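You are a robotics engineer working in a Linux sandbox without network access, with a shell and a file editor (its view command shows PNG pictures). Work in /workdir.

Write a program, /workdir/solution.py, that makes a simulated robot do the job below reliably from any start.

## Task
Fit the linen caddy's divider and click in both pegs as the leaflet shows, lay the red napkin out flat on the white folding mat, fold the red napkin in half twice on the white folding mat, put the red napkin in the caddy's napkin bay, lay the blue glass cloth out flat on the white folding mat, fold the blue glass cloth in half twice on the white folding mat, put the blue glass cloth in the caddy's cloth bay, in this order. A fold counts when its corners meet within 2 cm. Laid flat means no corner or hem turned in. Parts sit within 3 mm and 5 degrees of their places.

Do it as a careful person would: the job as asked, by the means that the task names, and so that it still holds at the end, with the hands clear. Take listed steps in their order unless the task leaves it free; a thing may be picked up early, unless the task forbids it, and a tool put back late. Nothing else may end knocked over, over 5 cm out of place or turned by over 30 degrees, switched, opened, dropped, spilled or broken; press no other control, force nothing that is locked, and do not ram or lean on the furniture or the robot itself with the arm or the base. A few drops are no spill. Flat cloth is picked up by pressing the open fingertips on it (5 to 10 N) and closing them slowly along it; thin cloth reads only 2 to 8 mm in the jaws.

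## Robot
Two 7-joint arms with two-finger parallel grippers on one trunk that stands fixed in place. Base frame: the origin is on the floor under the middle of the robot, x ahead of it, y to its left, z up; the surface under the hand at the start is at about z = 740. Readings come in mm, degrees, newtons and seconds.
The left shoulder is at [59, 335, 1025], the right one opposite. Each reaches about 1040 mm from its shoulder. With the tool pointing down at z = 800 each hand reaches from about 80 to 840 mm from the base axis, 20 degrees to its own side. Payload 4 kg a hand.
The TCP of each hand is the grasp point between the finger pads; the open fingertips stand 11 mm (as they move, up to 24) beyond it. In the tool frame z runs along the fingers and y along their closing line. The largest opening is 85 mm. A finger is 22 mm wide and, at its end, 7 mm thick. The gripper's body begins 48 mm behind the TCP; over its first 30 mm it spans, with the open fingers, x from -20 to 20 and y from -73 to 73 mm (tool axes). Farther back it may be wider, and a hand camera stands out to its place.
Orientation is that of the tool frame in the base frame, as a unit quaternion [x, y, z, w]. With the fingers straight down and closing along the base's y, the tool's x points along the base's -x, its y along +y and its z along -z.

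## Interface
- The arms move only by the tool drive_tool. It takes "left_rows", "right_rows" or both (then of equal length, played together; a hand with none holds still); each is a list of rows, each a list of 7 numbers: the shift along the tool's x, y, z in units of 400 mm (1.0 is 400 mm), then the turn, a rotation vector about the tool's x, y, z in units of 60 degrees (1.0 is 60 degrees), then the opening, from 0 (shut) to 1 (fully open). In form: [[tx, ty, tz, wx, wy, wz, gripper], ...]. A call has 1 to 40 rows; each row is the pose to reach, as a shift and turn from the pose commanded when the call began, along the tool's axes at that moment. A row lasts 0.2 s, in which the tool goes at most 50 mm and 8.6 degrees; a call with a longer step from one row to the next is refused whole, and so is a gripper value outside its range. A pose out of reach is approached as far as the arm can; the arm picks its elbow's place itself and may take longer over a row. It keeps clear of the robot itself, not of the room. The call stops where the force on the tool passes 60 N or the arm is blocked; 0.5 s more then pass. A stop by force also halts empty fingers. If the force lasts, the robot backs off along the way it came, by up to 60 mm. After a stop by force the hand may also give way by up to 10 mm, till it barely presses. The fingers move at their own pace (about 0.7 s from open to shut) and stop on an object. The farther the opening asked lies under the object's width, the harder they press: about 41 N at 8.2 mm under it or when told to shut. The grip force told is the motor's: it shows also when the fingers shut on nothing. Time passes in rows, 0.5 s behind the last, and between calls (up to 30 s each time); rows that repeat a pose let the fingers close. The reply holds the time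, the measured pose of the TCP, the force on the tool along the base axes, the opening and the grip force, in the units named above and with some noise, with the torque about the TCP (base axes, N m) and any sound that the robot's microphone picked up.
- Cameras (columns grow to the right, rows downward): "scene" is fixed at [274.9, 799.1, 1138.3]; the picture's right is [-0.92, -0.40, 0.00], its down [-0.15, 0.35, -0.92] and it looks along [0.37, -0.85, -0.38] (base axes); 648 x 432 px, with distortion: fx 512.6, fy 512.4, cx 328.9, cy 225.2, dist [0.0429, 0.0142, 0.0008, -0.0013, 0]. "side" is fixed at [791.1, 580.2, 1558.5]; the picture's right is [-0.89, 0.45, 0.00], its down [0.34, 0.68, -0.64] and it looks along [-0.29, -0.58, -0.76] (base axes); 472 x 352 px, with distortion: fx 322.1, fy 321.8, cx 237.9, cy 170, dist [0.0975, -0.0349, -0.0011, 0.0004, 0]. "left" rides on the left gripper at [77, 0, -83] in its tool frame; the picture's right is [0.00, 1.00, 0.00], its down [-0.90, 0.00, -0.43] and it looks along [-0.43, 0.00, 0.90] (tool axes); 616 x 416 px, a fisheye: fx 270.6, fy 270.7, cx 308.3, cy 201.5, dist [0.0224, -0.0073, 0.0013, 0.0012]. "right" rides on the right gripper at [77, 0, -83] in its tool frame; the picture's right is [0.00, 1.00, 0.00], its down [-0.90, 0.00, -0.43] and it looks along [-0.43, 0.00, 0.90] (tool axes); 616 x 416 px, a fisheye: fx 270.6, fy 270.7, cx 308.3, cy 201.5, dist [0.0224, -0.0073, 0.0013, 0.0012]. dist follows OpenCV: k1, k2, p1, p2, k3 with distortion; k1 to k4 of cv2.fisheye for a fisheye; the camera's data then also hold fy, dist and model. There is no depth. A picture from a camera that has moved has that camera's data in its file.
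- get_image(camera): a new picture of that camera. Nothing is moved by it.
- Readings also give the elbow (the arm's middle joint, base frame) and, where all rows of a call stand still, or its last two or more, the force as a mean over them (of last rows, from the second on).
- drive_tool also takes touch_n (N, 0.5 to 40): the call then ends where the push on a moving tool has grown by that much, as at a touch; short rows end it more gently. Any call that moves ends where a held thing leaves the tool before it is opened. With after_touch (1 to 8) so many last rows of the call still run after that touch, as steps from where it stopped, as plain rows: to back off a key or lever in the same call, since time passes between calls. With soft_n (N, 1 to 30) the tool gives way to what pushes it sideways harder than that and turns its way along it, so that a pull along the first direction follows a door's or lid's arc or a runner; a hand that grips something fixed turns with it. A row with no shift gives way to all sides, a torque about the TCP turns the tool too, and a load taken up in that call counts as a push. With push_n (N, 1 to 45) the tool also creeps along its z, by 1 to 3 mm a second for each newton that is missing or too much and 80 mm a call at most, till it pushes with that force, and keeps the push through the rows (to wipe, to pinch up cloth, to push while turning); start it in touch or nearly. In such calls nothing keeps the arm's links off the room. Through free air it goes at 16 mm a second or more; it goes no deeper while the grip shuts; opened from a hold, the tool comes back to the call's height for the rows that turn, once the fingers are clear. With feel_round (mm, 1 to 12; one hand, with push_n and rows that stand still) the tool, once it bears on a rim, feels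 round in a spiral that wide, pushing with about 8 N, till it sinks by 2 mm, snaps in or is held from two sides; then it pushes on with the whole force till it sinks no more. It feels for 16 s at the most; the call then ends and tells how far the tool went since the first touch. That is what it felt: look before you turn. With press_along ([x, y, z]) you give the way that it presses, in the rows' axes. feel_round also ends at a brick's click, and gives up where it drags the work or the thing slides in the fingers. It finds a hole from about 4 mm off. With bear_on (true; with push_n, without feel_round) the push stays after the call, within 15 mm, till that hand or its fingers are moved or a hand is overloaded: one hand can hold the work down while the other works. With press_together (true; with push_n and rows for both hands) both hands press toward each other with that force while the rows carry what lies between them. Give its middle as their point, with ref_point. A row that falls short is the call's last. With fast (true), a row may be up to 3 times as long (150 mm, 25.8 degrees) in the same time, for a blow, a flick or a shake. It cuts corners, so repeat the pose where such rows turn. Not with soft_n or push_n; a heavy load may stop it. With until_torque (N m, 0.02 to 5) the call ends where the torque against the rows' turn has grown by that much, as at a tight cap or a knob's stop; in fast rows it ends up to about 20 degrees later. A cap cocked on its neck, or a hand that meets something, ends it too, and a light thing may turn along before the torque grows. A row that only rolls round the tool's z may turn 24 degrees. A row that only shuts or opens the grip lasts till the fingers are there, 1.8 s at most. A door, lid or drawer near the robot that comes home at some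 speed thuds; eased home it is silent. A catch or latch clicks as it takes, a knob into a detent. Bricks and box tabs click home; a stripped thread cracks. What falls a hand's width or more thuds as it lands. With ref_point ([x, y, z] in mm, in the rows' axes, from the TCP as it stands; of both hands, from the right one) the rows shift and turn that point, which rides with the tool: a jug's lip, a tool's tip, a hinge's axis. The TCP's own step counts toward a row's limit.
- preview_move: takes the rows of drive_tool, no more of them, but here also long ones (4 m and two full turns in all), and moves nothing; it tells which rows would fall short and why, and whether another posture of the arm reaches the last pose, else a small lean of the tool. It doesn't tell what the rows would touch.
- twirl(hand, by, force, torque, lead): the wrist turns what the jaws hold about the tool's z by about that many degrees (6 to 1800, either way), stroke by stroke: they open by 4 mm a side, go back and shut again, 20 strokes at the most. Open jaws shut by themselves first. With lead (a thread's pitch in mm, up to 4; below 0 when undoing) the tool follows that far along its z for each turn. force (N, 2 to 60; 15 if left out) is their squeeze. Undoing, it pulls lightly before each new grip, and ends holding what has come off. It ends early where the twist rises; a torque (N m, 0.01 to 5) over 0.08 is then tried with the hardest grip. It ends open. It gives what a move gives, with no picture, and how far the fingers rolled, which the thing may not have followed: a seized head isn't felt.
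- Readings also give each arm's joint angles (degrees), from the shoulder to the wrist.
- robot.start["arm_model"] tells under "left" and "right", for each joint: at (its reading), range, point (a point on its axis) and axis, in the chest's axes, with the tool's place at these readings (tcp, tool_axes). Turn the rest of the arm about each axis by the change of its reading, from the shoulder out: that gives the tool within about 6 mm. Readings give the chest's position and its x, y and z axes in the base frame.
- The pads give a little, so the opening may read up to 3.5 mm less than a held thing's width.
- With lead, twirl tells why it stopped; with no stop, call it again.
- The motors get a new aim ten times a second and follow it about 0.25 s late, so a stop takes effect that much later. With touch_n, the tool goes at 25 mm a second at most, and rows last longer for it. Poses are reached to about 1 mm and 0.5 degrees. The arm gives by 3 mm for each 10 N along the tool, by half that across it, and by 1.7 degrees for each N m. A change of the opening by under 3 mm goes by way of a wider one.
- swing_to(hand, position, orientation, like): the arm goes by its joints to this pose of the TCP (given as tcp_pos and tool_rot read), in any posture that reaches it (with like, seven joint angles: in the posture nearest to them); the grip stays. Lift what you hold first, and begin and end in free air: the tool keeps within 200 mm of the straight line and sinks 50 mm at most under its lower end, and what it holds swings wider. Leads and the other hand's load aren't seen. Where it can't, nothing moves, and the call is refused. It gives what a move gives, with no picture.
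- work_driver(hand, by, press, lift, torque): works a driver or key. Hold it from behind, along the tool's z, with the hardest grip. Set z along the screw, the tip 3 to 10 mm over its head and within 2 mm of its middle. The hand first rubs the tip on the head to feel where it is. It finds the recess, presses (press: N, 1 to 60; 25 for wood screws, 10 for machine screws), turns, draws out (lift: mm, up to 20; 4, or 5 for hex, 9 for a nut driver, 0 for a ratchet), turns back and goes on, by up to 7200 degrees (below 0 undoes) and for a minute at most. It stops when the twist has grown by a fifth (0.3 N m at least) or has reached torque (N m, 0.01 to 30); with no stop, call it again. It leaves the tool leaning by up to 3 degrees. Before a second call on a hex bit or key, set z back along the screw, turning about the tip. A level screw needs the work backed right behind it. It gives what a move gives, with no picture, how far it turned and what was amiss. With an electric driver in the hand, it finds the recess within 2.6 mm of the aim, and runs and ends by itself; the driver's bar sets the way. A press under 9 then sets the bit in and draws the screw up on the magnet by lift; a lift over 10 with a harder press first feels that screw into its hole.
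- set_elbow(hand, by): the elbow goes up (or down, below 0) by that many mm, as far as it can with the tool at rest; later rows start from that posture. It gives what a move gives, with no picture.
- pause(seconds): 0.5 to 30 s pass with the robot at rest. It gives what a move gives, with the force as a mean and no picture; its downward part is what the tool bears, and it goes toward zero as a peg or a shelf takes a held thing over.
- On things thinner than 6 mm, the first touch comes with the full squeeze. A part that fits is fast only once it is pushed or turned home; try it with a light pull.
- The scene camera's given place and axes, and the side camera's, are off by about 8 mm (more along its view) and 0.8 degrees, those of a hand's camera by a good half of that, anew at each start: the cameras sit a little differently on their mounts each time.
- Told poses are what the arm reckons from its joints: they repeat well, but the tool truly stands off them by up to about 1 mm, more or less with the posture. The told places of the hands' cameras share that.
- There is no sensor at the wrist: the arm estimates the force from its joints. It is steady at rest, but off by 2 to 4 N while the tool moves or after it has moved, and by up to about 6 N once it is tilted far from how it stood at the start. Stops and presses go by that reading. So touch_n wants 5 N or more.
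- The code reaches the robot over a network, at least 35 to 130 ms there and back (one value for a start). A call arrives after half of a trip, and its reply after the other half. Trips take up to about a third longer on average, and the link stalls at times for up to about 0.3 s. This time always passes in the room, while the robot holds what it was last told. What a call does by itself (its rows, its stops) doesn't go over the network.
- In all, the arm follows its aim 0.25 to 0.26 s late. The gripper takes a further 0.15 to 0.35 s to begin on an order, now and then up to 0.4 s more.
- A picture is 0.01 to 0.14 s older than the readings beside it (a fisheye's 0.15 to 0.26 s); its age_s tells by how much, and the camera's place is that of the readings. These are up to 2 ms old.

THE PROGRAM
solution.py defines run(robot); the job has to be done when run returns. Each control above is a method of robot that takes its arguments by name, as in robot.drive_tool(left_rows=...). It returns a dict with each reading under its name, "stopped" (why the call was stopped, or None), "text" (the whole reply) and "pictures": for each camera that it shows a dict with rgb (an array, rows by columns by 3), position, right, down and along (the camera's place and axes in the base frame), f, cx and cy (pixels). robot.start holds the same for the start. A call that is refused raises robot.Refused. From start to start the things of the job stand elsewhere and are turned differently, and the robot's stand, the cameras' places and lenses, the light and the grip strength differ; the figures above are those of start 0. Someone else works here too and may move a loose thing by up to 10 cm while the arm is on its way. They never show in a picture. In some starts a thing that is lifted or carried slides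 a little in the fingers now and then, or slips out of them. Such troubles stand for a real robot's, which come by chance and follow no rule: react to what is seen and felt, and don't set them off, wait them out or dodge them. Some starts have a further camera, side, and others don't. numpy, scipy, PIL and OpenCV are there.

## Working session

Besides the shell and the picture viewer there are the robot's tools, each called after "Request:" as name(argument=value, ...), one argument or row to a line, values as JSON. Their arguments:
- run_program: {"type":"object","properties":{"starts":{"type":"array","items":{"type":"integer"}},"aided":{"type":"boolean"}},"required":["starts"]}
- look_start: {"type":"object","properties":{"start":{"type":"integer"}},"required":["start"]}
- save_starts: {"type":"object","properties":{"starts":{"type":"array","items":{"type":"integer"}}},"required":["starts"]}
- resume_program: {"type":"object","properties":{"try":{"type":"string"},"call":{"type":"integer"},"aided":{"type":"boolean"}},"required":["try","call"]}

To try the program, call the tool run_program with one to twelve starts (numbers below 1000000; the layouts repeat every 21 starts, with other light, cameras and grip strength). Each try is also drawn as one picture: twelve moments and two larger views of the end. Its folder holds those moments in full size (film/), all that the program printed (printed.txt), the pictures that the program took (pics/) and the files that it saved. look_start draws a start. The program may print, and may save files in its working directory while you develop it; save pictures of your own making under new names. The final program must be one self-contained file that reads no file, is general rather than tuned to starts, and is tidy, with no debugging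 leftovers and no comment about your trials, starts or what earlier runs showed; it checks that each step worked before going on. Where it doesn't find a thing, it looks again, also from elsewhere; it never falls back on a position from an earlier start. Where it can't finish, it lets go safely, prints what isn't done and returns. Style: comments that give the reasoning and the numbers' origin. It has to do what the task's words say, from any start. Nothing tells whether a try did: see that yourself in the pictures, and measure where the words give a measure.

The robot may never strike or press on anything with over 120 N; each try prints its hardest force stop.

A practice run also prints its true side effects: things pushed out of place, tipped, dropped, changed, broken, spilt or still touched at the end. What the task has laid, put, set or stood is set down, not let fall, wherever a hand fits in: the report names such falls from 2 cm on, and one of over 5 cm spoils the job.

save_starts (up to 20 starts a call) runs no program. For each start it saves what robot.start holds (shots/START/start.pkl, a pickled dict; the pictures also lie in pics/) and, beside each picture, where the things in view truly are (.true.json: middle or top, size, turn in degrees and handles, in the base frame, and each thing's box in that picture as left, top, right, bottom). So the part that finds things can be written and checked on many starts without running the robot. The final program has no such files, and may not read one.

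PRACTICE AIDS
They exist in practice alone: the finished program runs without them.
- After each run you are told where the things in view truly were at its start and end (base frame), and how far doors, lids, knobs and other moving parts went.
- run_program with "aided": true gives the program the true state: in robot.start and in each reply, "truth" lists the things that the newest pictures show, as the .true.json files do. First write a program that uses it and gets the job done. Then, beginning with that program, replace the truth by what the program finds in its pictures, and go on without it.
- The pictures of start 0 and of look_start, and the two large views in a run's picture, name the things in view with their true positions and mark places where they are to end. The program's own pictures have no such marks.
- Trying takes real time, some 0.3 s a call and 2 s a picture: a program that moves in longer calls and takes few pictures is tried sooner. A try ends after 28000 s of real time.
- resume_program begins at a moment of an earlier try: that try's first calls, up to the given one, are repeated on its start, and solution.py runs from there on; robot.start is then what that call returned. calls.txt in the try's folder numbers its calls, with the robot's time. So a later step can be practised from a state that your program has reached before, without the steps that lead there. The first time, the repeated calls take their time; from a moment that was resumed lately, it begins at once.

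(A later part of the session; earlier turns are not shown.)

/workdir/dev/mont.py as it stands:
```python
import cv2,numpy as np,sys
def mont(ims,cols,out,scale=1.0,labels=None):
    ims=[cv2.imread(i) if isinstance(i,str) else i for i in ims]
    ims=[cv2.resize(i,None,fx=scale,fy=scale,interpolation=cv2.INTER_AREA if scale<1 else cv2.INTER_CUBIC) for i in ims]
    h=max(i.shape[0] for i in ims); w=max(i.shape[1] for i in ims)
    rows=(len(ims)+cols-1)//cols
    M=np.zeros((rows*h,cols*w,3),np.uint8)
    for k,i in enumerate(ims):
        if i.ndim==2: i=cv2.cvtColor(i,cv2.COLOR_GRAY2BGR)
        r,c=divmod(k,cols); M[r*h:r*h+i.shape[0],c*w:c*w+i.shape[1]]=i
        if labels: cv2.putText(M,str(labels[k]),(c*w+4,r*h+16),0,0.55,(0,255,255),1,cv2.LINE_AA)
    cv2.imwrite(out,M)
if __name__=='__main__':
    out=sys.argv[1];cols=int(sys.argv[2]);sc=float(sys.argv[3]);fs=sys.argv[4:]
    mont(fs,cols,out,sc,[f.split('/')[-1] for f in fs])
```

```bash
cd /workdir; for d in runs/045_start{650,653,675,699,722,748}; do echo "== $d"; grep -E "^(red|blue) |MOVE|pinched \[|Laying|SETBACK|held|STROKE|LOOK" $d/log.txt | sed -e 's/^\(red\|blue\) {.*tipW.: \([0-9]*\), .tipdrop.: \([0-9.]*\).*/\1 W\2 d\3/' -e 's/ box.*//' -e 's/Laying out the [a-z]* cloth/!!/' -e "s/'//g" | cut -c1-150 ; done | head -200
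```

```text
== runs/045_start650
red W27 d1.8
LOOK 1 red area 0.25
 MOVE drag [0.8] [(c3, 43, 32, z-1)]
  pinched [(r, W27, 1.8, lean0, 1.5, 0.8)]  r:c3[-30, -21, -14]
!!: it slid from the fingers.
LOOK 2 red area 0.25
 MOVE drag [0.8] [(c2, 1, 7, z-1)]
  pinched [(r, W26, 1.8, lean-8, 2.8, 2.8)]  r:c2[1, 0, 8]
LOOK 3 red area 0.41
 MOVE pair 0.57 [0.73, 0.8] [(c3, 31, 28, z21), (c2, 0, 5, z-1)]
  pinched [(l, W27, 1.8, lean0, 1.5, 1.5), (r, W26, 1.8, lean-3, 1.5, 1.5)]  l:c3[29, 14, -7] r:c2[1, 2, -8]
 275:0.0 285:-1.6 295:-1.7 304:-0.3 314:-1.0 324:-0.2 334:-0.8 344:-0.5 354:-0.7!!: it slid from the fingers.
LOOK 4 red area 0.44
 MOVE pair 0.75 [0.77, 0.8] [(c1, -2, 2, z14), (c0, -4, 4, z1)]
  pinched [(l, W27, 1.8, lean0, 1.5, 1.5), (r, W26, 1.8, lean-15, 0.0, 0.0)]  l:c1[3, 0, 7] r:c0[1, 22, -13]
  pinched [(r, W32, 1.8, lean-16, 0.0, 0.0)]  r:c0[3, 27, -13]
  pinched [(r, W36, 1.8, lean-15, 0.8, 0.4)]  r:c0[2, 24, -13]
!!: the fingers missed the cloth.
LOOK 5 red area 0.42
 MOVE pair 0.43 [0.73, 0.25] [(c1, 76, -81, z19), (c0, 39, 95, z1)]
  pinched [(l, W26, 1.8, lean0, 1.5, 1.5), (r, W52, 2.2, lean0, 5.6, 2.4)]  l:c1[-77, 42, -7] r:c0[-91, 24, -10]
  held 21 misses [11.3 11.3]
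LOOK 6 red area 0.40
 MOVE pair 0.69 [0.95, 0.8] [(c2, 0, -3, z21), (c0, 0, 0, z13)]
  pinched [(l, W26, 1.8, lean0, 3.6, 1.3), (r, W26, 1.8, lean0, 0.0, 0.0)]  l:c2[1, 0, 8] r:c0[-4, 15, -10]
  pinched [(r, W32, 1.8, lean0, 1.3, 0.0)]  r:c0[-2, 12, -9]
  pinched [(r, W36, 1.8, lean0, 0.0, 0.0)]  r:c0[0, 14, -10]
!!: the fingers missed the cloth.
LOOK 7 red area 0.38
 MOVE pair 0.58 [0.95, 0.72] [(c1, 25, -100, z10), (c0, -1, -8, z1)]
  pinched [(l, W27, 1.8, lean0, 1.5, 1.5), (r, W26, 1.8, lean0, 0.0, 0.0)]  l:c1[-102, -1, 0] r:c0[4, 13, -11]
  pinched [(r, W32, 1.8, lean0, 0.0, 0.0)]  r:c0[5, 10, -11]
  pinched [(r, W36, 1.8, lean0, 0.0, 0.0)]  r:c0[10, 8, -11]
!!: the fingers missed the cloth.
LOOK 8 red area 0.37
 MOVE pair 0.46 [0.95, 0.95] [(c2, 1, 2, z16), (c0, 60, 73, z1)]
  pinched [(l, W26, 1.8, lean0, 0.0, 0.0), (r, W27, 1.8, lean0, 2.0, 2.0)]  l:c2[-2, -1, -4] r:c0[-74, -36, -13]
  pinched [(l, W32, 1.8, lean0, 2.0, 1.5)]  l:c2[-5, 0, 6]
  held 12 misses [62.4 62.4]
LOOK 9 red area 0.33
SETBACK the red cloth wont lie flat
== runs/045_start653
blue W27 d1.8
LOOK 1 blue area 0.22
 MOVE drag [0.8] [(c1, 7, 8, z-1)]
  pinched [(r, W26, 1.8, lean0, 2.6, 2.6)]  r:c1[-6, 1, 0]
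LOOK 2 blue area 0.58
 MOVE pair 0.50 [0.21, 0.76] [(c3, 54, -91, z1), (c1, 18, 15, z-1)]
  pinched [(l, W52, 2.2, lean0, 3.3, 3.3), (r, W27, 1.8, lean0, 2.6, 2.6)]  l:c2[9, 85, -14] r:c1[21, -4, 14]
  held 36 misses [117.6  77.6]
LOOK 3 blue area 0.66
 MOVE pair 0.72 [0.95, 0.76] [(c0, -2, 1, z8), (c1, 3, -6, z8)]
  pinched [(l, W27, 1.8, lean0, 2.0, 2.0), (r, W26, 1.8, lean8, 2.0, 2.0)]  l:c0[-5, 0, 8] r:c1[-6, 0, 8]
  held 19 misses [ 2. 38.]
!!: the arms would not reach.
SETBACK the right arm finds no way
== runs/045_start675
red W23 d0.8
LOOK 1 red area 0.25
 MOVE drag [0.8] [(c3, 42, 35, z-1)]
  pinched [(r, W22, 0.8, lean0, 0.0, 0.0)]  r:c3[-33, -24, -12]
  pinched [(r, W28, 0.8, lean0, 0.0, 0.0)]  r:c3[-31, -22, -13]
  pinched [(r, W32, 0.8, lean0, 3.2, 1.6)]  r:c3[-29, -21, -13]
LOOK 2 red area 0.42
 MOVE pair 0.66 [0.95, 0.73] [(c1, 21, -22, z1), (c3, 98, 26, z1)]
  pinched [(l, W22, 0.8, lean0, 0.3, 0.0), (r, W23, 0.8, lean-4, 1.6, 1.6)]  l:c1[-22, 0, -12] r:c3[-26, -78, -14]
  pinched [(l, W28, 0.8, lean0, 1.9, 1.9)]  l:c1[-18, -3, -12]
  held 10 misses [40.3 40.3]
LOOK 3 red area 0.60
 MOVE pair 0.63 [0.56, 0.73] [(c1, 28, -34, z1), (c0, 78, 14, z3)]
  pinched [(l, W22, 0.8, lean0, 0.0, 0.0), (r, W23, 0.8, lean0, 0.0, 0.0)]  l:c1[-34, 9, -12] r:c0[-17, -61, -11]
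  pinched [(l, W28, 0.8, lean0, 2.9, 1.6), (r, W28, 0.8, lean0, 1.6, 1.6)]  l:c1[-36, 6, -10] r:c0[-19, -57, -12]
  held 6 misses [28.2 28.2]
LOOK 4 red area 0.54
 MOVE pair 0.50 [0.95, 0.65] [(c2, 0, -1, z13), (c3, -3, 60, z-1)]
  pinched [(l, W22, 0.8, lean0, 1.6, 1.6), (r, W22, 0.8, lean0, 7.2, 1.6)]  l:c2[0, 0, 1] r:c3[-63, 19, -10]
  held 6 misses [37.1 37.1]
LOOK 5 red area 0.89
LOOK 6 red area 0.90
 MOVE pair 0.89 [0.95, 0.95] [(c2, -2, 0, z1), (c1, -2, -3, z1)]
  pinched [(l, W22, 0.8, lean0, 0.0, 0.0), (r, W23, 0.8, lean0, 2.4, 1.6)]  l:c2[-2, -15, -10] r:c1[0, 0, -2]
  pinched [(l, W28, 0.8, lean0, 0.0, 0.0)]  l:c2[-2, -15, -10]
  pinched [(l, W32, 0.8, lean0, 0.0, 0.0)]  l:c2[-3, -15, -11]
!!: the fingers missed the cloth.
LOOK 7 red area 0.89
 MOVE pair 0.47 [0.83, 0.75] [(c1, 1, -2, z1), (c0, -4, 2, z-1)]
  pinched [(l, W22, 0.8, lean0, 1.6, 1.6), (r, W23, 0.8, lean-7, 0.0, 0.0)]  l:c1[-4, 0, -1] r:c0[1, 31, -12]
  pinched [(r, W28, 0.8, lean-8, 0.0, 0.0)]  r:c0[3, 29, -12]
  pinched [(r, W32, 0.8, lean-7, 1.9, 1.9)]  r:c0[2, 1, 2]
  held 10 misses [10. 10.]
LOOK 8 red area 0.98
 STROKE [157.1 140.4] 8.863701551654293
LOOK 9 red area 0.99
 MOVE fold [] [(c0, 5, 6, z14), (c1, 2, 0, z11)]
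  pinched [(r, W22, 0.8, lean-3, 1.6, 1.6), (l, W22, 0.8, lean0, 1.6, 1.6)]  r:c0[7, -1, 5] l:c1[1, -1, 12]
LOOK 10 red area 0.50
 MOVE fold [] [(c3, -4, 28, z1), (c3, 0, 110, z1)]
  pinched [(r, W55, 3.2, lean0, 6.7, 2.9), (l, W54, 3.2, lean-24, 2.4, 2.4)]  r:c3[15, -14, -7] l:c3[-81, 11, -44]
LOOK 11 red area 0.27
 MOVE stow [] [(c1, 35, -9, z1)]
  pinched [(l, W85, 0, lean-3, 2.9, 2.9)]  l:c2[0, 0, 3]
LOOK 12 red area 0.20
== runs/045_start699
blue W23 d0.8
LOOK 1 blue area 0.23
 MOVE drag [0.79] [(c3, 57, -46, z-1)]
  pinched [(r, W23, 0.8, lean0, 2.5, 2.5)]  r:c3[-48, 36, -11]
LOOK 2 blue area 0.45
 MOVE pair 0.69 [0.95, 0.79] [(c0, 0, 2, z2), (c3, 63, -57, z20)]
  pinched [(l, W23, 0.8, lean0, 0.0, 0.0), (r, W22, 0.8, lean0, 1.6, 1.6)]  l:c1[7, -13, -10] r:c3[57, -40, 12]
  pinched [(l, W27, 0.8, lean0, 0.0, 0.0)]  l:c1[6, -17, -9]
  pinched [(l, W32, 0.8, lean0, 0.0, 0.0)]  l:c1[6, -19, -10]
!!: the fingers missed the cloth.
LOOK 3 blue area 0.44
 MOVE pair 0.36 [0.8, 0.79] [(c1, 82, 62, z4), (c3, 64, -50, z23)]
  pinched [(l, W23, 0.8, lean0, 0.3, 0.0), (r, W23, 0.8, lean0, 2.5, 2.5)]  l:c0[-74, -52, -14] r:c3[47, -50, 15]
  pinched [(l, W27, 0.8, lean0, 1.9, 0.3)]  l:c0[-71, -47, -14]
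  pinched [(l, W33, 0.8, lean0, 2.5, 2.5)]  l:c0[-70, -40, -14]
  held 36 misses [65.3 25.3]
LOOK 4 blue area 0.69
 MOVE pair 0.87 [0.8, 0.95] [(c1, 1, 0, z1), (c2, -2, -1, z1)]
  pinched [(l, W23, 0.8, lean0, 0.0, 0.0), (r, W23, 0.8, lean0, 1.6, 1.6)]  l:c1[-1, -17, -12] r:c2[2, 0, 1]
  pinched [(l, W27, 0.8, lean0, 1.9, 1.9)]  l:c1[-2, 0, -1]
  held 10 misses [58.8 18.8]
!!: it slid from the fingers.
LOOK 5 blue area 0.46
 MOVE pair 0.47 [0.35, 0.8] [(c2, 58, -23, z21), (c1, 6, -3, z15)]
  pinched [(l, W3, 2.2, lean0, 3.1, 2.5), (r, W1, 0.8, lean0, 1.9, 1.9)]  l:c2[-24, 12, 2] r:c1[2, 0, 8]
  held 25 misses [66.5 26.5]
LOOK 6 blue area 0.68
 MOVE pair 0.85 [0.95, 0.8] [(c2, -1, -2, z2), (c1, 4, 6, z16)]
  pinched [(l, W23, 0.8, lean-4, 0.0, 0.0), (r, W23, 0.8, lean0, 0.9, 0.0)]  l:c2[-1, -21, -11] r:c1[12, 8, -1]
  pinched [(l, W27, 0.8, lean-3, 1.6, 1.6), (r, W27, 0.8, lean0, 1.9, 1.9)]  l:c2[-4, 0, 2] r:c1[8, 1, 4]
 271:0.0 282:0.6 291:0.2 301:-0.2 311:0.3!!: it slid from the fingers.
LOOK 7 blue area 0.50
 MOVE pair 0.64 [0.41, 0.8] [(c2, 74, -22, z17), (c1, 4, 0, z17)]
  pinched [(l, W2, 2.2, lean0, 2.5, 2.5), (r, W1, 0.8, lean0, 0.9, 0.9)]  l:c2[-23, 28, -2] r:c1[-3, 0, 4]
  held 21 misses [63.1 23.1]
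LOOK 8 blue area 0.70
SETBACK the blue cloth wont lie flat
== runs/045_start722
red W27 d0.8
LOOK 1 red area 0.25
 MOVE drag [0.8] [(c3, 40, 34, z-1)]
  pinched [(r, W26, 0.8, lean0, 0.0, 0.0)]  r:c3[-32, -18, -13]
  pinched [(r, W31, 0.8, lean0, 2.5, 2.0)]  r:c3[-31, -20, -12]
LOOK 2 red area 0.38
 MOVE pair 0.62 [0.95, 0.8] [(c1, -2, 0, z1), (c0, 98, -47, z1)]
  pinched [(l, W26, 0.8, lean0, 1.7, 1.7), (r, W26, 0.8, lean0, 2.0, 2.0)]  l:c1[1, -1, -1] r:c0[48, -74, -12]
  held 12 misses [52.9 52.9]
LOOK 3 red area 0.61
 MOVE pair 0.69 [0.95, 0.8] [(c2, -2, 1, z11), (c0, 88, 8, z19)]
  pinched [(l, W26, 0.8, lean0, 1.7, 1.7), (r, W27, 0.8, lean0, 2.0, 1.7)]  l:c2[2, 0, 3] r:c0[-12, -66, 1]
  held 6 misses [68.2 68.2]
LOOK 4 red area 0.65
 MOVE pair 0.95 [0.95, 0.95] [(c2, -3, -2, z1), (c1, 1, 3, z1)]
  pinched [(l, W26, 0.8, lean0, 1.7, 0.3), (r, W27, 0.8, lean-3, 1.7, 1.7)]  l:c2[-3, -18, -8] r:c1[1, -1, -1]
  pinched [(l, W32, 0.8, lean0, 0.0, 0.0)]  l:c2[-3, -21, -9]
  pinched [(l, W36, 0.8, lean0, 1.7, 1.7)]  l:c2[-4, -1, -1]
  held 6 misses [1.7 1.7]
LOOK 5 red area 0.95
 MOVE pair 0.70 [0.95, 0.95] [(c3, 1, 0, z15), (c0, -4, -3, z7)]
  pinched [(l, W27, 0.8, lean0, 2.0, 2.0), (r, W27, 0.8, lean-8, 1.7, 1.7)]  l:c3[-1, 0, -2] r:c0[4, 1, 7]
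  held 12 misses [8.3 8.3]
LOOK 6 red area 1.00
 STROKE [147.7 148. ] 8.251394428468988
LOOK 7 red area 1.01
 MOVE fold [] [(c0, -2, 0, z4), (c3, 0, 1, z9)]
  pinched [(r, W27, 0.8, lean0, 0.3, 0.0), (l, W26, 0.8, lean0, 2.0, 2.0)]  r:c0[-1, -16, -7] l:c3[0, 0, 11]
  pinched [(r, W31, 0.8, lean0, 0.3, 0.0)]  r:c0[-2, -18, -8]
  pinched [(r, W37, 0.8, lean0, 0.0, 0.0)]  r:c0[-1, -23, -9]
SETBACK the fingers missed the cloth
== runs/045_start748
blue W27 d0.8
LOOK 1 blue area 0.22
 MOVE drag [0.8] [(c1, 6, 11, z-1)]
  pinched [(r, W27, 0.8, lean0, 2.3, 2.3)]  r:c1[-6, 2, -6]
LOOK 2 blue area 0.55
 MOVE pair 0.56 [0.12, 0.8] [(c2, 99, -7, z1), (c1, 15, 2, z-1)]
  pinched [(l, W51, 2.2, lean0, 2.3, 2.3), (r, W26, 0.8, lean0, 2.3, 2.3)]  l:c2[-9, 51, -15] r:c1[6, -6, -10]
  held 32 misses [68.2 28.2]
LOOK 3 blue area 0.74
 MOVE pair 0.73 [0.95, 0.61] [(c2, -3, 2, z5), (c1, 11, -12, z4)]
  pinched [(l, W27, 0.8, lean0, 2.0, 2.0), (r, W27, 0.8, lean0, 2.3, 2.3)]  l:c2[10, 0, 6] r:c1[14, 0, 1]
  held 25 misses [26.2 13.8]
!!: the arms would not reach.
LOOK 4 blue area 0.56
 MOVE pair 0.45 [0.8, 0.43] [(c3, 0, -2, z2), (c0, 0, -3, z5)]
  pinched [(l, W26, 0.8, lean0, 1.2, 1.2), (r, W52, 2.2, lean0, 2.9, 2.3)]  l:c3[0, 0, 4] r:c0[2, 0, 1]
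  held 19 misses [71.1 31.1]
LOOK 5 blue area 0.27
LOOK 6 blue area 0.26
 MOVE pair 0.69 [0.95, 0.8] [(c0, -4, -5, z17), (c3, 0, -2, z5)]
  pinched [(l, W27, 0.8, lean0, 2.9, 1.7), (r, W26, 0.8, lean0, 2.0, 2.0)]  l:c0[1, 0, 6] r:c3[-2, 0, 8]
  held 12 misses [12.2 27.8]
!!: the arms would not reach.
LOOK 7 blue area 0.47
 MOVE pair 0.41 [0.24, 0.8] [(c2, 22, -3, z2), (c3, 3, 8, z8)]
  pinched [(l, W51, 2.2, lean0, 3.5, 3.5), (r, W26, 0.8, lean0, 1.7, 1.7)]  l:c2[-11, 0, 9] r:c3[9, -1, 8]
```

```bash
cd /workdir; ls runs | tr '\n' ' '; for r in 017 018 019 020 021 022; do for d in runs/${r}_*; do echo "== $d"; (cat $d/log.txt 2>/dev/null || cat $d/printed.txt) | cut -c1-190 | tail -14; done; done
```

```text
003_start0 004_start0 005_start18 005_start2 006_start0 006_start18 006_start2 007_start18 008_start18 009_start18 010_start18 010_start2 011_start2 012_start2 013_start2 014_start2 015_start2 016_start2 017_start2 018_start2 019_start2 020_start2 021_start2 022_start2 023_start0 024_start1 024_start11 024_start14 024_start15 024_start16 024_start5 025_start0 025_start11 026_start0 026_start10 026_start12 026_start3 026_start4 026_start6 026_start7 026_start8 027_start12 027_start15 027_start32 028_start0 028_start12 028_start15 028_start32 029_start1 029_start11 029_start2 029_start5 030_start2 031_start2 032_start2 033_start13 033_start2 033_start23 033_start24 034_start123 034_start128 034_start150 034_start176 034_start202 034_start230 034_start237 034_start29 034_start3 034_start55 034_start83 034_start90 035_start254 035_start276 035_start300 035_start323 035_start349 035_start375 035_start398 035_start401 035_start423 035_start447 035_start470 035_start496 036_start496 037_start496 038_start496 039_start496 040_start496 041_start496 042_start496 043_start496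 044_start496 045_start506 045_start528 045_start552 045_start575 045_start601 045_start627 045_start650 045_start653 045_start675 045_start699 045_start722 045_start748 == runs/017_start2
 t=136.4 ([[347, 93, 749], [339, -160, 749], [335, -167, 752], [346, 96, 749]], 0.52, 766.0)
pinch dt 3.5 right t 142.3 p [401.3, -138.3, 767.8] F [-1.4, -5.0, 5.3] o 3.5 gf 15.7 q [27, 36, 2, 120, -16, 22, -12] 
 t=142.3 ([[347, 93, 749], [353, -156, 751], [356, -166, 744], [346, 96, 749]], 0.48, 769.0)
over t=146.5 ([[348, 90, 766], [349, 60, 772], [353, 41, 773], [346, 96, 749]], 0.28, 780.0)
released t=148.5 ([[348, 94, 757], [352, 80, 764], [347, 80, 764], [346, 96, 749]], 0.28, 779.0)
LOOKa t=150.3 ([[348, 94, 757], [352, 80, 764], [347, 80, 764], [346, 96, 749]], 0.28, 779.0)
35.208672285079956
== runs/018_start2
 t=114.5 ([[647, 106, 752], [637, -159, 753], [334, -166, 753], [345, 96, 750]], 0.98, 755.0)
right slack 102.54292392328111
left slack 105.28845427546742
pinch dt 4.1 right t 124.1 p [593.7, -132.8, 767.1] F [-0.4, -6.3, 6.4] o 2.1 gf 39.1 q [19, 51, 0, 81, -3, 46, -16] 
pinch dt 4.1 left t 124.1 p [387.2, -135.7, 768.8] F [0.3, -2.1, 6.1] o 2.4 gf 44.6 q [53, 52, -13, 82, 28, 48, -82] 
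 t=124.1 ([[646, 106, 753], [618, -141, 760], [347, -153, 761], [344, 93, 749]], 0.88, 762.0)
over t=128.0 ([[646, 108, 747], [623, 65, 764], [360, 84, 771], [344, 93, 749]], 0.45, 771.0)
 left t 128.0 p [385.1, 61.0, 771.0] F [2.0, -1.6, 0.8] o 2.4 gf 44.8 q [41, 38, -8, 116, 34, 26, -80] 
released t=130.1 ([[647, 108, 747], [624, 39, 759], [348, 100, 745], [343, 94, 750]], 0.47, 765.0)
LOOKa t=133.4 ([[647, 108, 747], [624, 39, 759], [348, 100, 745], [343, 94, 750]], 0.47, 765.0)
{'name': 'blue glass cloth', 'centre': [486.0, 38.0, 747.0], 'corners': [[336.0, 90.0, 743.0], [329.0, -24.0, 746.0], [638.0, -18.0, 753.0], [647.0, 108.0, 747.0]], 'top_z': 765.0, 'own_corn
45.89122438430786
== runs/019_start2
right slack 77.13414824157144
pinch dt 3.6 left t 148.2 p [612.2, 80.4, 769.7] F [2.1, -5.1, 6.3] o 2.8 gf 13.5 q [5, 60, -24, 69, 6, 55, -110] 
pinch dt 3.6 right t 148.2 p [603.3, 8.2, 769.0] F [2.9, 0.3, 6.7] o 2.4 gf 13.0 q [34, 60, 21, 64, -39, 62, -96] 
 t=148.2 ([[626, 106, 754], [611, 89, 765], [357, 116, 745], [346, 120, 749]], 0.47, 765.0)
over t=152.6 ([[370, 130, 763], [361, 108, 771], [345, 115, 745], [346, 120, 749]], 0.27, 771.0)
 left t 152.6 p [360.0, 99.4, 775.9] F [-2.2, -7.8, -0.4] o 2.8 gf 13.1 q [27, 34, -8, 140, 4, -14, -123] 
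 right t 152.6 p [351.6, 16.6, 777.4] F [-0.5, 7.7, 1.2] o 2.4 gf 13.1 q [52, 36, 0, 126, -48, -4, -93] 
open t=156.4 ([[347, 125, 754], [346, 105, 767], [343, 115, 745], [346, 120, 749]], 0.27, 767.0)
wiped t=160.4 ([[346, 127, 747], [333, 107, 749], [341, 115, 745], [345, 120, 749]], 0.27, 766.0)
 left t 160.4 p [318.2, 102.3, 825.9] F [-1.7, -1.8, -0.7] o 19.6 gf 0.0 q [10, 26, -36, 143, -64, -13, -61] 
 right t 160.4 p [309.0, 18.2, 828.3] F [-1.3, -0.5, -0.9] o 19.6 gf 0.0 q [76, 27, 24, 129, -51, 8, -97] 
LOOKa t=166.2 ([[346, 127, 747], [333, 107, 749], [341, 115, 745], [345, 120, 749]], 0.27, 766.0)
{'name': 'blue glass cloth', 'centre': [408.0, 50.0, 748.0], 'corners': [[322.0, -10.0, 755.0], [475.0, -23.0, 754.0], [491.0, 114.0, 747.0], [346.0, 127.0, 747.0]], 'top_z': 766.0, 'own_cor
107.09523510932922
== runs/020_start2
left slack 107.51201236121938
pinch dt 3.5 left t 177.3 p [447.4, 46.8, 768.8] F [3.5, -0.6, 7.0] o 7.7 gf 18.3 q [52, 48, 30, 95, -33, 50, -92] 
 t=177.3 ([[347, 130, 746], [333, 107, 749], [341, 116, 745], [347, 122, 749]], 0.24, 770.0)
hang t=180.3 ([[408, 129, 821], [399, 98, 802], [421, 104, 805], [417, 104, 798]], 0.09, 953.0)
 left t 180.3 p [405.7, 50.0, 954.3] F [0.7, -0.7, -0.9] o 6.6 gf 14.3 q [66, 27, 40, 95, -19, 66, -106] 
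above t=183.7 ([[711, 291, 824], [683, 311, 807], [692, 290, 809], [696, 290, 804]], 0.09, 959.0)
 left t 183.7 p [636.9, 292.9, 959.9] F [-0.6, -2.3, -1.3] o 3.5 gf 44.8 q [13, 41, 20, 64, -13, 77, 5] 
down t=187.5 ([[719, 318, 745], [680, 312, 745], [696, 298, 745], [692, 294, 745]], 0.23, 788.0)
 left t 187.5 p [634.8, 214.5, 780.9] F [-2.7, -1.0, 3.3] o 3.5 gf 44.7 q [30, 58, 25, 69, -8, 60, -12] 
open t=189.4 ([[718, 318, 745], [680, 312, 745], [696, 298, 745], [692, 294, 745]], 0.24, 789.0)
end t=192.8 ([[719, 309, 746], [680, 312, 745], [696, 298, 745], [692, 294, 745]], 0.24, 790.0)
{'name': 'blue glass cloth', 'centre': [635.0, 255.0, 753.0], 'corners': [[569.0, 187.0, 756.0], [692.0, 176.0, 752.0], [719.0, 309.0, 746.0], [570.0, 319.0, 746.0]], 'top_z': 790.0, 'own_co
65.73161268234253
== runs/021_start2
left slack 30.10294991547692
pinch dt 4.1 left t 178.3 p [392.9, 84.2, 769.5] F [2.1, 3.6, 7.2] o 4.9 gf 44.9 q [40, 38, 10, 117, -27, 26, -4] 
 t=178.3 ([[357, 105, 756], [341, 93, 759], [355, 105, 757], [361, 106, 755]], 0.24, 770.0)
hang t=181.3 ([[344, 57, 936], [331, 42, 941], [339, 56, 941], [361, 69, 930]], 0.11, 961.0)
 left t 181.3 p [388.1, 42.6, 956.5] F [0.5, -0.3, 1.0] o 4.5 gf 45.1 q [58, 23, 24, 97, -11, 63, -27] 
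above t=184.3 ([[575, 228, 941], [563, 213, 945], [570, 226, 945], [593, 240, 935]], 0.1, 966.0)
 left t 184.3 p [619.5, 212.8, 961.2] F [-0.4, -0.4, -0.4] o 4.5 gf 45.1 q [25, 40, 26, 66, -17, 76, 2] 
down t=188.3 ([[576, 299, 757], [562, 289, 770], [571, 301, 762], [591, 299, 754]], 0.18, 782.0)
 left t 188.3 p [617.9, 288.7, 781.8] F [-0.9, -0.2, 0.9] o 4.5 gf 44.9 q [4, 51, 14, 82, -32, 54, 29] 
open t=190.1 ([[574, 317, 750], [558, 299, 760], [569, 309, 750], [592, 302, 753]], 0.18, 787.0)
end t=193.9 ([[572, 319, 745], [558, 303, 758], [569, 311, 745], [592, 303, 753]], 0.19, 783.0)
{'name': 'blue glass cloth', 'centre': [625.0, 259.0, 759.0], 'corners': [[558.0, 303.0, 758.0], [556.0, 205.0, 754.0], [695.0, 212.0, 745.0], [664.0, 334.0, 772.0]], 'top_z': 783.0, 'own_co
69.38331365585327
== runs/022_start2
right slack -16.246533325701165
pinch dt 3.5 left t 174.7 p [370.8, 92.3, 770.4] F [-7.0, -1.1, 6.5] o 7.7 gf 21.3 q [33, 35, 6, 129, -69, 15, -45] 
pinch dt 3.5 right t 174.7 p [335.5, 17.1, 768.4] F [-32.4, 2.5, 4.0] o 20.3 gf 40.1 q [65, 39, 24, 122, -70, 21, -75] 
 t=174.7 ([[382, 122, 775], [370, 99, 751], [368, 107, 750], [366, 109, 755]], 0.23, 775.0)
73.2740152657731
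hang t=177.7 ([[403, 123, 955], [397, 99, 932], [396, 108, 926], [392, 112, 930]], 0.07, 955.0)
above t=181.2 ([[678, 326, 953], [677, 302, 930], [678, 311, 924], [673, 315, 927]], 0.08, 953.0)
down t=185.0 ([[596, 325, 787], [596, 301, 764], [597, 310, 758], [594, 316, 760]], 0.21, 787.0)
 left t 185.0 p [593.7, 294.8, 781.7] F [-1.9, -0.3, 2.3] o 5.9 gf 14.4 q [9, 44, 21, 105, -61, 34, -31] 
 right t 185.0 p [596.2, 206.6, 779.7] F [-1.6, -0.2, 0.8] o 3.5 gf 12.3 q [55, 62, 29, 68, -60, 38, -89] 
open t=187.2 ([[577, 327, 777], [579, 302, 760], [579, 312, 759], [582, 318, 761]], 0.23, 779.0)
end t=192.5 ([[553, 329, 759], [561, 304, 746], [563, 313, 747], [565, 319, 753]], 0.25, 770.0)
{'name': 'blue glass cloth', 'centre': [628.0, 264.0, 752.0], 'corners': [[553.0, 329.0, 759.0], [572.0, 184.0, 766.0], [708.0, 204.0, 755.0], [698.0, 341.0, 757.0]], 'top_z': 770.0, 'own_co
77.40141892433167
```

```bash
cd /workdir; python3 dev/mont.py view/a.png 4 0.75 runs/045_start552/look1[1-4].jpg runs/045_start675/look09.jpg runs/045_start675/look1[0-2].jpg
```

```text
(no output)
```

View /workdir/view/a.png

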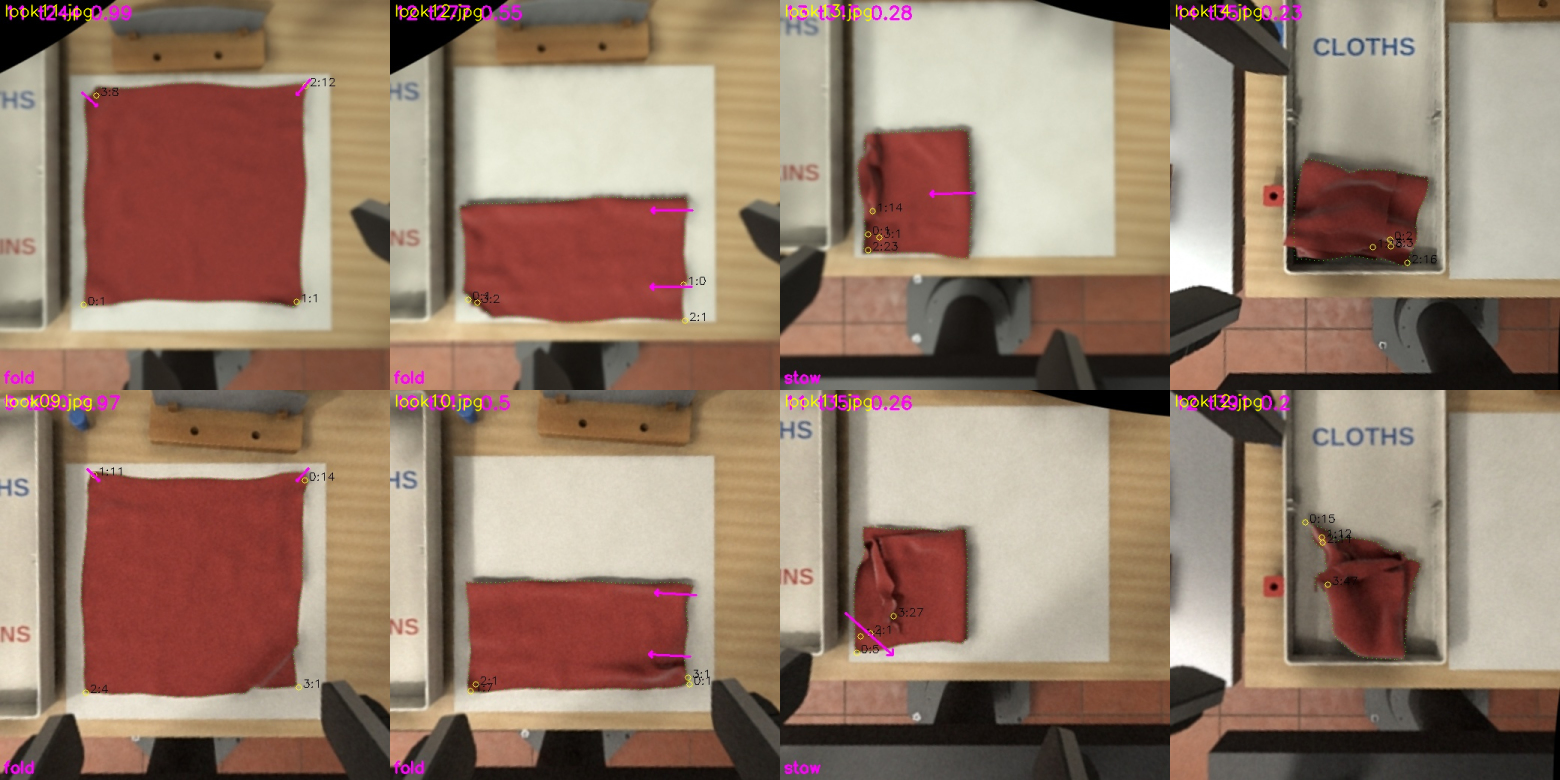

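```bash
cd /workdir; for s in 552 675; do sed -n '/CHECKPOINT flat/,$p' runs/045_start$s/log.txt | cut -c1-230; done; grep -A3 "LOOK 11" runs/045_start552/log.txt | cut -c1-200
```

```text
CHECKPOINT flat t 243.7 real 451 cpu 10
  fold options [(37.0, 'rl', -180), (100.0, 'lr', 90), (inf, 'rl', 90), (101.0, 'lr', 0)]
   q hover {'l': [32, 57, 27, 66, -27, 65, -140], 'r': [19, 52, 12, 71, -16, 56, -136]}
 MOVE fold [] [('c2', 0, 0, 'z12'), ('c3', 7, 9, 'z8')]
  pinched [('r', 'W26', 0.8, 'lean-4', 0.0, 0.0), ('l', 'W26', 0.8, 'lean0', 2.0, 2.0)]  r:c2[-2, -2, -2] l:c3[-11, -1, 4]
  pinched [('r', 'W31', 0.8, 'lean-4', 2.0, 2.0)]  r:c2[1, 0, 13]
  TRUTH pinched t=265 [[-134, 155, 1], [-127, -130, 1], [136, -122, 25], [132, 127, 17]] open 0.96 top 25 d [286, 265, 250, 268, 388, 366]
  TRUTH over pitch [25, -3]  r:c2[2, 0, 14] l:c3[-10, -1, 5] t=270 [[-140, 155, 2], [-121, -130, 0], [-135, -141, 25], [-139, 138, 12]] open 0.49 top 29 d [286, 30, 280, 19, 297, 269]
LOOK 12 red area 0.55 box [166.4 305.1] whole True
  TRUTH  t=277 [[-140, 155, 1], [-120, -131, 0], [-168, -133, 1], [-144, 143, 2]] open 0.55 top 15 d [287, 48, 278, 12, 290, 276]
ONCE t=277 sides [147, 292, 160, 297] ERR [((0, 3), [-4, -12, 1]), ((1, 2), [-48, -2, 1])] z [1, 0, 1, 2] top 15
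CHECKPOINT ONCE t 277.4 real 523 cpu 14
  fold options [(126.0, 'lr', -90), (274.0, 'rl', -90), (296.0, 'lr', 90), (68.0, 'rl', 90)]
   q hover {'l': [43, 76, 4, 20, -16, 100, -42], 'r': [-14, 57, -73, 120, 67, 61, 85]}
 MOVE fold [] [('c1', 5, -2, 'z0'), ('c1', 5, 99, 'z0')]
  pinched [('r', 'W54', 3.2, 'lean0', 2.9, 2.9), ('l', 'W54', 3.2, 'lean-20', 4.3, 2.3)]  r:c1[-8, -1, 0] l:c1[-85, 1, -34]
  TRUTH pinched t=292 [[-140, 155, 2], [-114, -86, 13], [-153, -103, 27], [-143, 140, 2]] open 0.47 top 39 d [243, 44, 245, 15, 260, 229]
  TRUTH over pitch [27, 25]  r:c1[-9, 0, 0] l:c1[-75, -1, -32] t=296 [[-140, 155, 2], [-109, 118, 14], [-153, 116, 33], [-143, 140, 2]] open 0.26 top 40 d [49, 47, 40, 15, 51, 42]
  TRUTH released t=299 [[-140, 155, 2], [-110, 130, 18], [-162, 144, 25], [-143, 140, 1]] open 0.27 top 28 d [42, 54, 30, 15, 33, 38]
LOOK 13 red area 0.28 box [172.3 150.4] whole True
  TRUTH  t=315 [[-140, 155, 1], [-109, 149, 14], [-161, 155, 23], [-144, 140, 1]] open 0.28 top 25 d [34, 53, 31, 15, 30, 38]
TWICE t=315 sides [161, 135, 168, 152] SPREAD xy 52 3d 53 [[-2, 5], [30, -1], [-22, 5], [-6, -10]] z [1, 14, 23, 1] top 25
CHECKPOINT TWICE t 315.2 real 603 cpu 16
  stow options [(6.0, 0), (8.0, 90), (19.0, -180), (27.0, -90)] -89
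   q hover {'l': [44, 42, -1, 95, 5, 47, -50], 'r': [-26, 18, 1, 102, -2, 50, 9]}
 MOVE stow [] [('c1', 131, 22, 'z14')]
  pinched [('l', 'W60', 5, 'lean0', 8.7, 8.4)]  l:c1[-20, -87, -7]
  TRUTH pinched t=333 [[-140, 163, 1], [-107, 163, 13], [-163, 173, 14], [-143, 150, 0]] open 0.23 top 39 d [35, 56, 33, 13, 28, 40]
  TRUTH above bay t=338 [[-143, 242, 45], [-158, 269, 70], [-182, 236, 51], [-153, 238, 62]] open 0.11 top 189 d [39, 45, 31, 20, 39, 32]
  TRUTH down t=341 [[-118, 254, 3], [-124, 274, 18], [-147, 231, 20], [-127, 253, 3]] open 0.21 top 46 d [25, 48, 34, 9, 40, 25]
LOOK 14 red area 0.24 box [175.6 135.2] whole True
  TRUTH  t=351 [[-118, 254, 2], [-128, 277, 16], [-149, 231, 16], [-127, 253, 3]] open 0.23 top 45 d [28, 50, 33, 9, 41, 27]
STOWED t=351 sides [158, 118, 174, 137] SPREAD xy 51 3d 51 [[12, 0], [2, 23], [-18, -23], [4, -1]] z [2, 16, 16, 3] top 45 in bay [-95. -85.] [47. 94.]
CHECKPOINT STOWED t 351.2 real 684 cpu 18
CHECKPOINT end t 351.2 real 684 cpu 18
CHECKPOINT flat t 290.0 real 613 cpu 11
  fold options [(43.0, 'rl', -180), (86.0, 'lr', 90), (143.0, 'rl', 90), (109.0, 'lr', 0)]
   q hover {'l': [38, 55, 33, 72, -32, 63, -136], 'r': [15, 47, 3, 83, -8, 48, -142]}
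 MOVE fold [] [('c0', 5, 6, 'z14'), ('c1', 2, 0, 'z11')]
  pinched [('r', 'W22', 0.8, 'lean-3', 1.6, 1.6), ('l', 'W22', 0.8, 'lean0', 1.6, 1.6)]  r:c0[7, -1, 5] l:c1[1, -1, 12]
  TRUTH pinched t=304 [[139, -135, 16], [142, 125, 24], [-132, 145, 4], [-125, -137, 1]] open 0.96 top 24 d [261, 276, 283, 265, 391, 376]
  TRUTH over pitch [25, -3]  r:c0[7, 0, 5] l:c2[2, 1, -7] t=309 [[-112, -132, 14], [-133, 145, 20], [-133, 145, 1], [-124, -137, 1]] open 0.47 top 20 d [278, 19, 283, 18, 279, 283]
LOOK 10 red area 0.50 box [148.3 301.7] whole True
  TRUTH  t=317 [[-133, -139, 1], [-142, 152, 7], [-133, 145, 1], [-124, -137, 1]] open 0.5 top 17 d [292, 12, 283, 9, 285, 290]
ONCE t=317 sides [145, 281, 140, 295] ERR [((0, 3), [9, 2, 0]), ((1, 2), [9, -7, -6])] z [1, 7, 1, 1] top 17
CHECKPOINT ONCE t 317.2 real 665 cpu 14
  fold options [(104.0, 'lr', -90), (293.0, 'rl', -90), (245.0, 'lr', 90), (93.0, 'rl', 90)]
   q hover {'l': [47, 76, 10, 22, -22, 103, -41], 'r': [-15, 68, -85, 122, 73, 75, 72]}
 MOVE fold [] [('c3', -4, 28, 'z1'), ('c3', 0, 110, 'z1')]
  pinched [('r', 'W55', 3.2, 'lean0', 6.7, 2.9), ('l', 'W54', 3.2, 'lean-24', 2.4, 2.4)]  r:c3[15, -14, -7] l:c3[-81, 11, -44]
  TRUTH pinched t=334 [[-137, -111, 10], [-142, 151, 7], [-132, 145, 1], [-108, -96, 7]] open 0.43 top 38 d [263, 13, 243, 32, 257, 250]
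  TRUTH over pitch [27, 24]  r:c3[14, -14, -6] l:c3[-81, 15, -48] t=338 [[-143, 82, 24], [-135, 157, 7], [-132, 146, 1], [-111, 94, 16]] open 0.25 top 38 d [77, 12, 58, 35, 68, 68]
  TRUTH released t=342 [[-158, 163, 5], [-136, 158, 1], [-132, 145, 1], [-109, 103, 23]] open 0.26 top 23 d [22, 13, 52, 79, 31, 65]
LOOK 11 red area 0.27 box [151.9 167. ] whole True
  TRUTH  t=353 [[-158, 163, 5], [-136, 158, 1], [-132, 145, 1], [-109, 114, 27]] open 0.26 top 27 d [22, 13, 46, 72, 31, 57]
TWICE t=353 sides [154, 142, 131, 172] SPREAD xy 69 3d 73 [[-24, 18], [-2, 13], [2, 0], [25, -31]] z [5, 1, 1, 27] top 27
CHECKPOINT TWICE t 353.2 real 754 cpu 16
  stow depth loose 28
  stow options [(60.0, 45), (61.0, 135), (81.0, -135), (83.0, -45)] 138
   q hover {'l': [33, 31, -8, 122, 5, 32, -3], 'r': [-25, 18, 2, 102, -3, 49, 9]}
 MOVE stow [] [('c1', 35, -9, 'z1')]
  pinched [('l', 'W85', 0, 'lean-3', 2.9, 2.9)]  l:c2[0, 0, 3]
  TRUTH pinched t=376 [[-160, 162, 24], [-141, 155, 16], [-133, 147, 17], [-109, 103, 48]] open 0.23 top 48 d [21, 11, 58, 81, 31, 68]
  TRUTH above bay t=381 [[-121, 226, 268], [-134, 207, 259], [-142, 199, 260], [-198, 156, 249]] open 0.11 top 276 d [24, 11, 71, 105, 35, 82]
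  TRUTH down t=386 [[18, 370, 21], [7, 350, 13], [-1, 341, 13], [-53, 337, 46]] open 0.18 top 46 d [24, 12, 61, 83, 36, 70]
LOOK 12 red area 0.20 box [151.9 164.6] whole True
  TRUTH  t=391 [[25, 367, 15], [5, 345, 12], [-1, 344, 11], [-57, 337, 47]] open 0.2 top 47 d [29, 7, 66, 93, 35, 72]
STOWED t=391 sides [152, 157, 121, 153] SPREAD xy 88 3d 94 [[32, 19], [12, -3], [6, -4], [-50, -11]] z [15, 12, 11, 47] top 47 in bay [-100.  -74.] [81. 70.]
CHECKPOINT STOWED t 391.1 real 847 cpu 18
CHECKPOINT end t 391.1 real 847 cpu 18
LOOK 11 red area 1.00 box [297.  297.5] whole True
  TRUTH  t=244 [[-136, 155, 1], [-132, -128, 1], [155, -140, 12], [142, 138, 8]] open 0.99 top 12 d [284, 288, 279, 279, 415, 383]
  flat? gaps [3.2 1.5 8.7 3.8] waves 11 short 7 area 1.00
CHECKPOINT flat t 243.7 real 451 cpu 10
```

```bash
cd /workdir; for s in 653 748 601 627; do echo == $s; grep -B7 -A8 -m1 -E "would not reach|SETBACK it slid" runs/045_start$s/log.txt | cut -c1-330; done
```

```text
== 653
   q hover {'l': [49, 77, 67, 29, -66, 94, -124], 'r': [-34, 50, -63, 121, 52, 45, 80]}
  pinched [('l', 'W27', 1.8, 'lean0', 2.0, 2.0), ('r', 'W26', 1.8, 'lean8', 2.0, 2.0)]  l:c0[-5, 0, 8] r:c1[-6, 0, 8]
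 245:0.0 252:3.3  TRUTH hanging span 246 t=120 [[0, 128, 333], [-4, -118, 328], [13, -153, 52], [4, 110, 33]] open 0.08 top 333 d [247, 278, 264, 300, 398, 373]
  held 19 misses [ 2. 38.]
  lays [(0, 1.0), (-180, 29.0)] flip to -1.0
  PREVIEW right hand would fall short: row 4, 5, 6 (row 4: joint 6, 7 at its end (1 is at the shoulder); short by 163.0 mm and 0.0 degrees; another posture of the arm reaches the last pose)
  PREVIEW right hand would fall short: row 1, 2, 3, 4, 5, 6 (row 1: joint 7 at its end (1 is at the shoulder); short by 139.0 mm and 37.0 degrees; another posture of the arm reaches the last pose)
Laying out the blue cloth: the arms would not reach.
SHORT [('right hand out of reach, approached as far as the arm can', 'row 5 (row 5: joint 6, 7 at its end (1 is at the shoulder); short by 16.0 mm and 9.0 degrees)')] {'r': [-2, 50, -105, 111, 91, 116, 175]}
travel: a pose is out of reach
swing refused it found no way there; nothing moved
SETBACK the right arm finds no way
CHECKPOINT end t 127.8 real 245 cpu 8
== 748
   q hover {'l': [38, 61, -47, 70, 46, 68, 130], 'r': [5, 43, 9, 94, -11, 45, 16]}
  pinched [('l', 'W27', 0.8, 'lean0', 2.0, 2.0), ('r', 'W27', 0.8, 'lean0', 2.3, 2.3)]  l:c2[10, 0, 6] r:c1[14, 0, 1]
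 248:0.0 257:-0.1 266:2.7 274:6.7  TRUTH hanging span 264 t=121 [[14, -147, 65], [2, -149, 320], [-4, 144, 328], [-3, 137, 73]] open 0.09 top 342 d [255, 294, 255, 285, 393, 378]
  held 25 misses [26.2 13.8]
  lays [(0, 6.0), (-180, 64.0)] flip to 1.0
  PREVIEW left hand would fall short: row 4, 5 (row 4: joint 6, 7 at its end (1 is at the shoulder); short by 29.0 mm and 0.0 degrees; another posture of the arm reaches the last pose)
  PREVIEW left hand would fall short: row 1, 2, 3, 4 (row 1: joint 7 at its end (1 is at the shoulder); short by 98.0 mm and 24.0 degrees; another posture of the arm reaches the last pose)
Laying out the blue cloth: the arms would not reach.
SHORT [('left hand out of reach, approached as far as the arm can', 'row 6 (row 6: joint 6, 7 at its end (1 is at the shoulder); short by 6.0 mm and 3.0 degrees)')] {'l': [1, 59, -118, 108, 85, 117, 175]}
travel: a pose is out of reach
LOOK 4 blue area 0.56 box [174.9 375.3] whole True
  TRUTH  t=153 [[115, 47, 5], [104, -211, 7], [50, 0, 1], [23, 150, 2]] open 0.54 top 36 d [259, 217, 153, 138, 80, 370]
 MOVE pair 0.45 [0.8, 0.43] [('c3', 0, -2, 'z2'), ('c0', 0, -3, 'z5')]
   q hover {'l': [12, 52, -43, 90, 40, 53, 111], 'r': [44, 50, 34, 83, -30, 58, -53]}
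  pinched [('l', 'W26', 0.8, 'lean0', 1.2, 1.2), ('r', 'W52', 2.2, 'lean0', 2.9, 2.3)]  l:c3[0, 0, 4] r:c0[2, 0, 1]
 143:0.0 152:1.1 161:2.2 170:-0.9 184:-0.1 193:-1.0 203:-0.6 212:-0.4 224:-1.1 232:-1.2 243:-0.7 252:-1.4 263:-1.9 273:-2.2 282:-0.5 293:-1.5 303:-1.0 313:0.5 321:3.3  TRUTH hanging span 315 t=186 [[0, -161, 326], [0, -122, 73], [9, 157, 56], [-5, 161, 328]] open 0.07 top 328 d [255, 280, 272, 323, 418, 381]
== 601
   q hover {'l': [46, 35, -5, 110, 2, 30, 108], 'r': [32, 49, 23, 82, -20, 58, -75]}
  pinched [('l', 'W23', 1.8, 'lean0', 1.3, 1.5), ('r', 'W22', 1.8, 'lean0', 1.5, 1.5)]  l:c1[1, 0, 5] r:c2[6, 0, -1]
 254:0.0 265:-0.1 274:0.6 284:2.2 292:4.0  TRUTH hanging span 285 t=198 [[3, 133, 43], [-4, 147, 328], [0, -149, 322], [12, -145, 52]] open 0.07 top 337 d [285, 297, 270, 279, 397, 402]
  held 6 misses [1.4 1.4]
  lays [(0, 6.0), (180, 39.0)] flip to -1.0
  PREVIEW left hand would fall short: row 4, 5, 6 (row 4: joint 6, 7 at its end (1 is at the shoulder); short by 54.0 mm and 0.0 degrees; another posture of the arm reaches the last pose)
  PREVIEW left hand would fall short: row 1, 2, 3, 4 (row 1: joint 7 at its end (1 is at the shoulder); short by 111.0 mm and 27.0 degrees; another posture of the arm reaches the last pose)
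Laying out the red cloth: the arms would not reach.
SHORT [('left hand out of reach, approached as far as the arm can', 'row 8 (row 8: joint 6, 7 at its end (1 is at the shoulder); short by 17.0 mm and 9.0 degrees)')] {'l': [-1, 60, -119, 110, 84, 117, 175]}
travel: a pose is out of reach
LOOK 6 red area 0.38 box [371.7 146.1] whole True
  TRUTH  t=233 [[-34, 139, 1], [-92, 52, 1], [-19, -219, 14], [-19, 24, 1]] open 0.4 top 44 d [104, 281, 244, 115, 359, 78]
 MOVE pair 0.75 [0.73, 0.8] [('c1', -2, -1, 'z1'), ('c2', 3, -6, 'z14')]
   q hover {'l': [53, 41, -4, 97, 7, 38, -116], 'r': [3, 31, 16, 122, -25, 31, 33]}
  pinched [('l', 'W23', 1.8, 'lean0', 0.8, 0.8), ('r', 'W23', 1.8, 'lean0', 1.3, 1.3)]  l:c1[-4, -17, -11] r:c2[2, 0, 0]
Laying out the red cloth: it slid from the fingers.
== 627
  pinched [('l', 'W22', 1.8, 'lean0', 0.0, 0.0), ('r', 'W23', 1.8, 'lean0', 0.0, 0.0)]  l:c0[0, 19, -8] r:c3[10, -87, -11]
  pinched [('l', 'W27', 1.8, 'lean0', 1.2, 1.2), ('r', 'W27', 1.8, 'lean0', 1.6, 1.6)]  l:c0[-1, 0, 1] r:c3[20, -78, -6]
 304:0.0 314:0.8 325:1.1 334:2.0 345:2.0 355:1.6 364:2.2 373:3.6  TRUTH hanging span 366 t=134 [[0, 186, 326], [20, 73, 102], [-23, -183, 144], [8, -117, 263]] open 0.12 top 334 d [251, 264, 139, 310, 413, 250]
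  held 6 misses [109.2  69.2]
  lays [(0, 5.0), (-180, 13.0)] flip to 1.0
Laying out the blue cloth: it slid from the fingers.
travel: it slid from the fingers
SETBACK it slid from the fingers
CHECKPOINT end t 153.4 real 354 cpu 8
```

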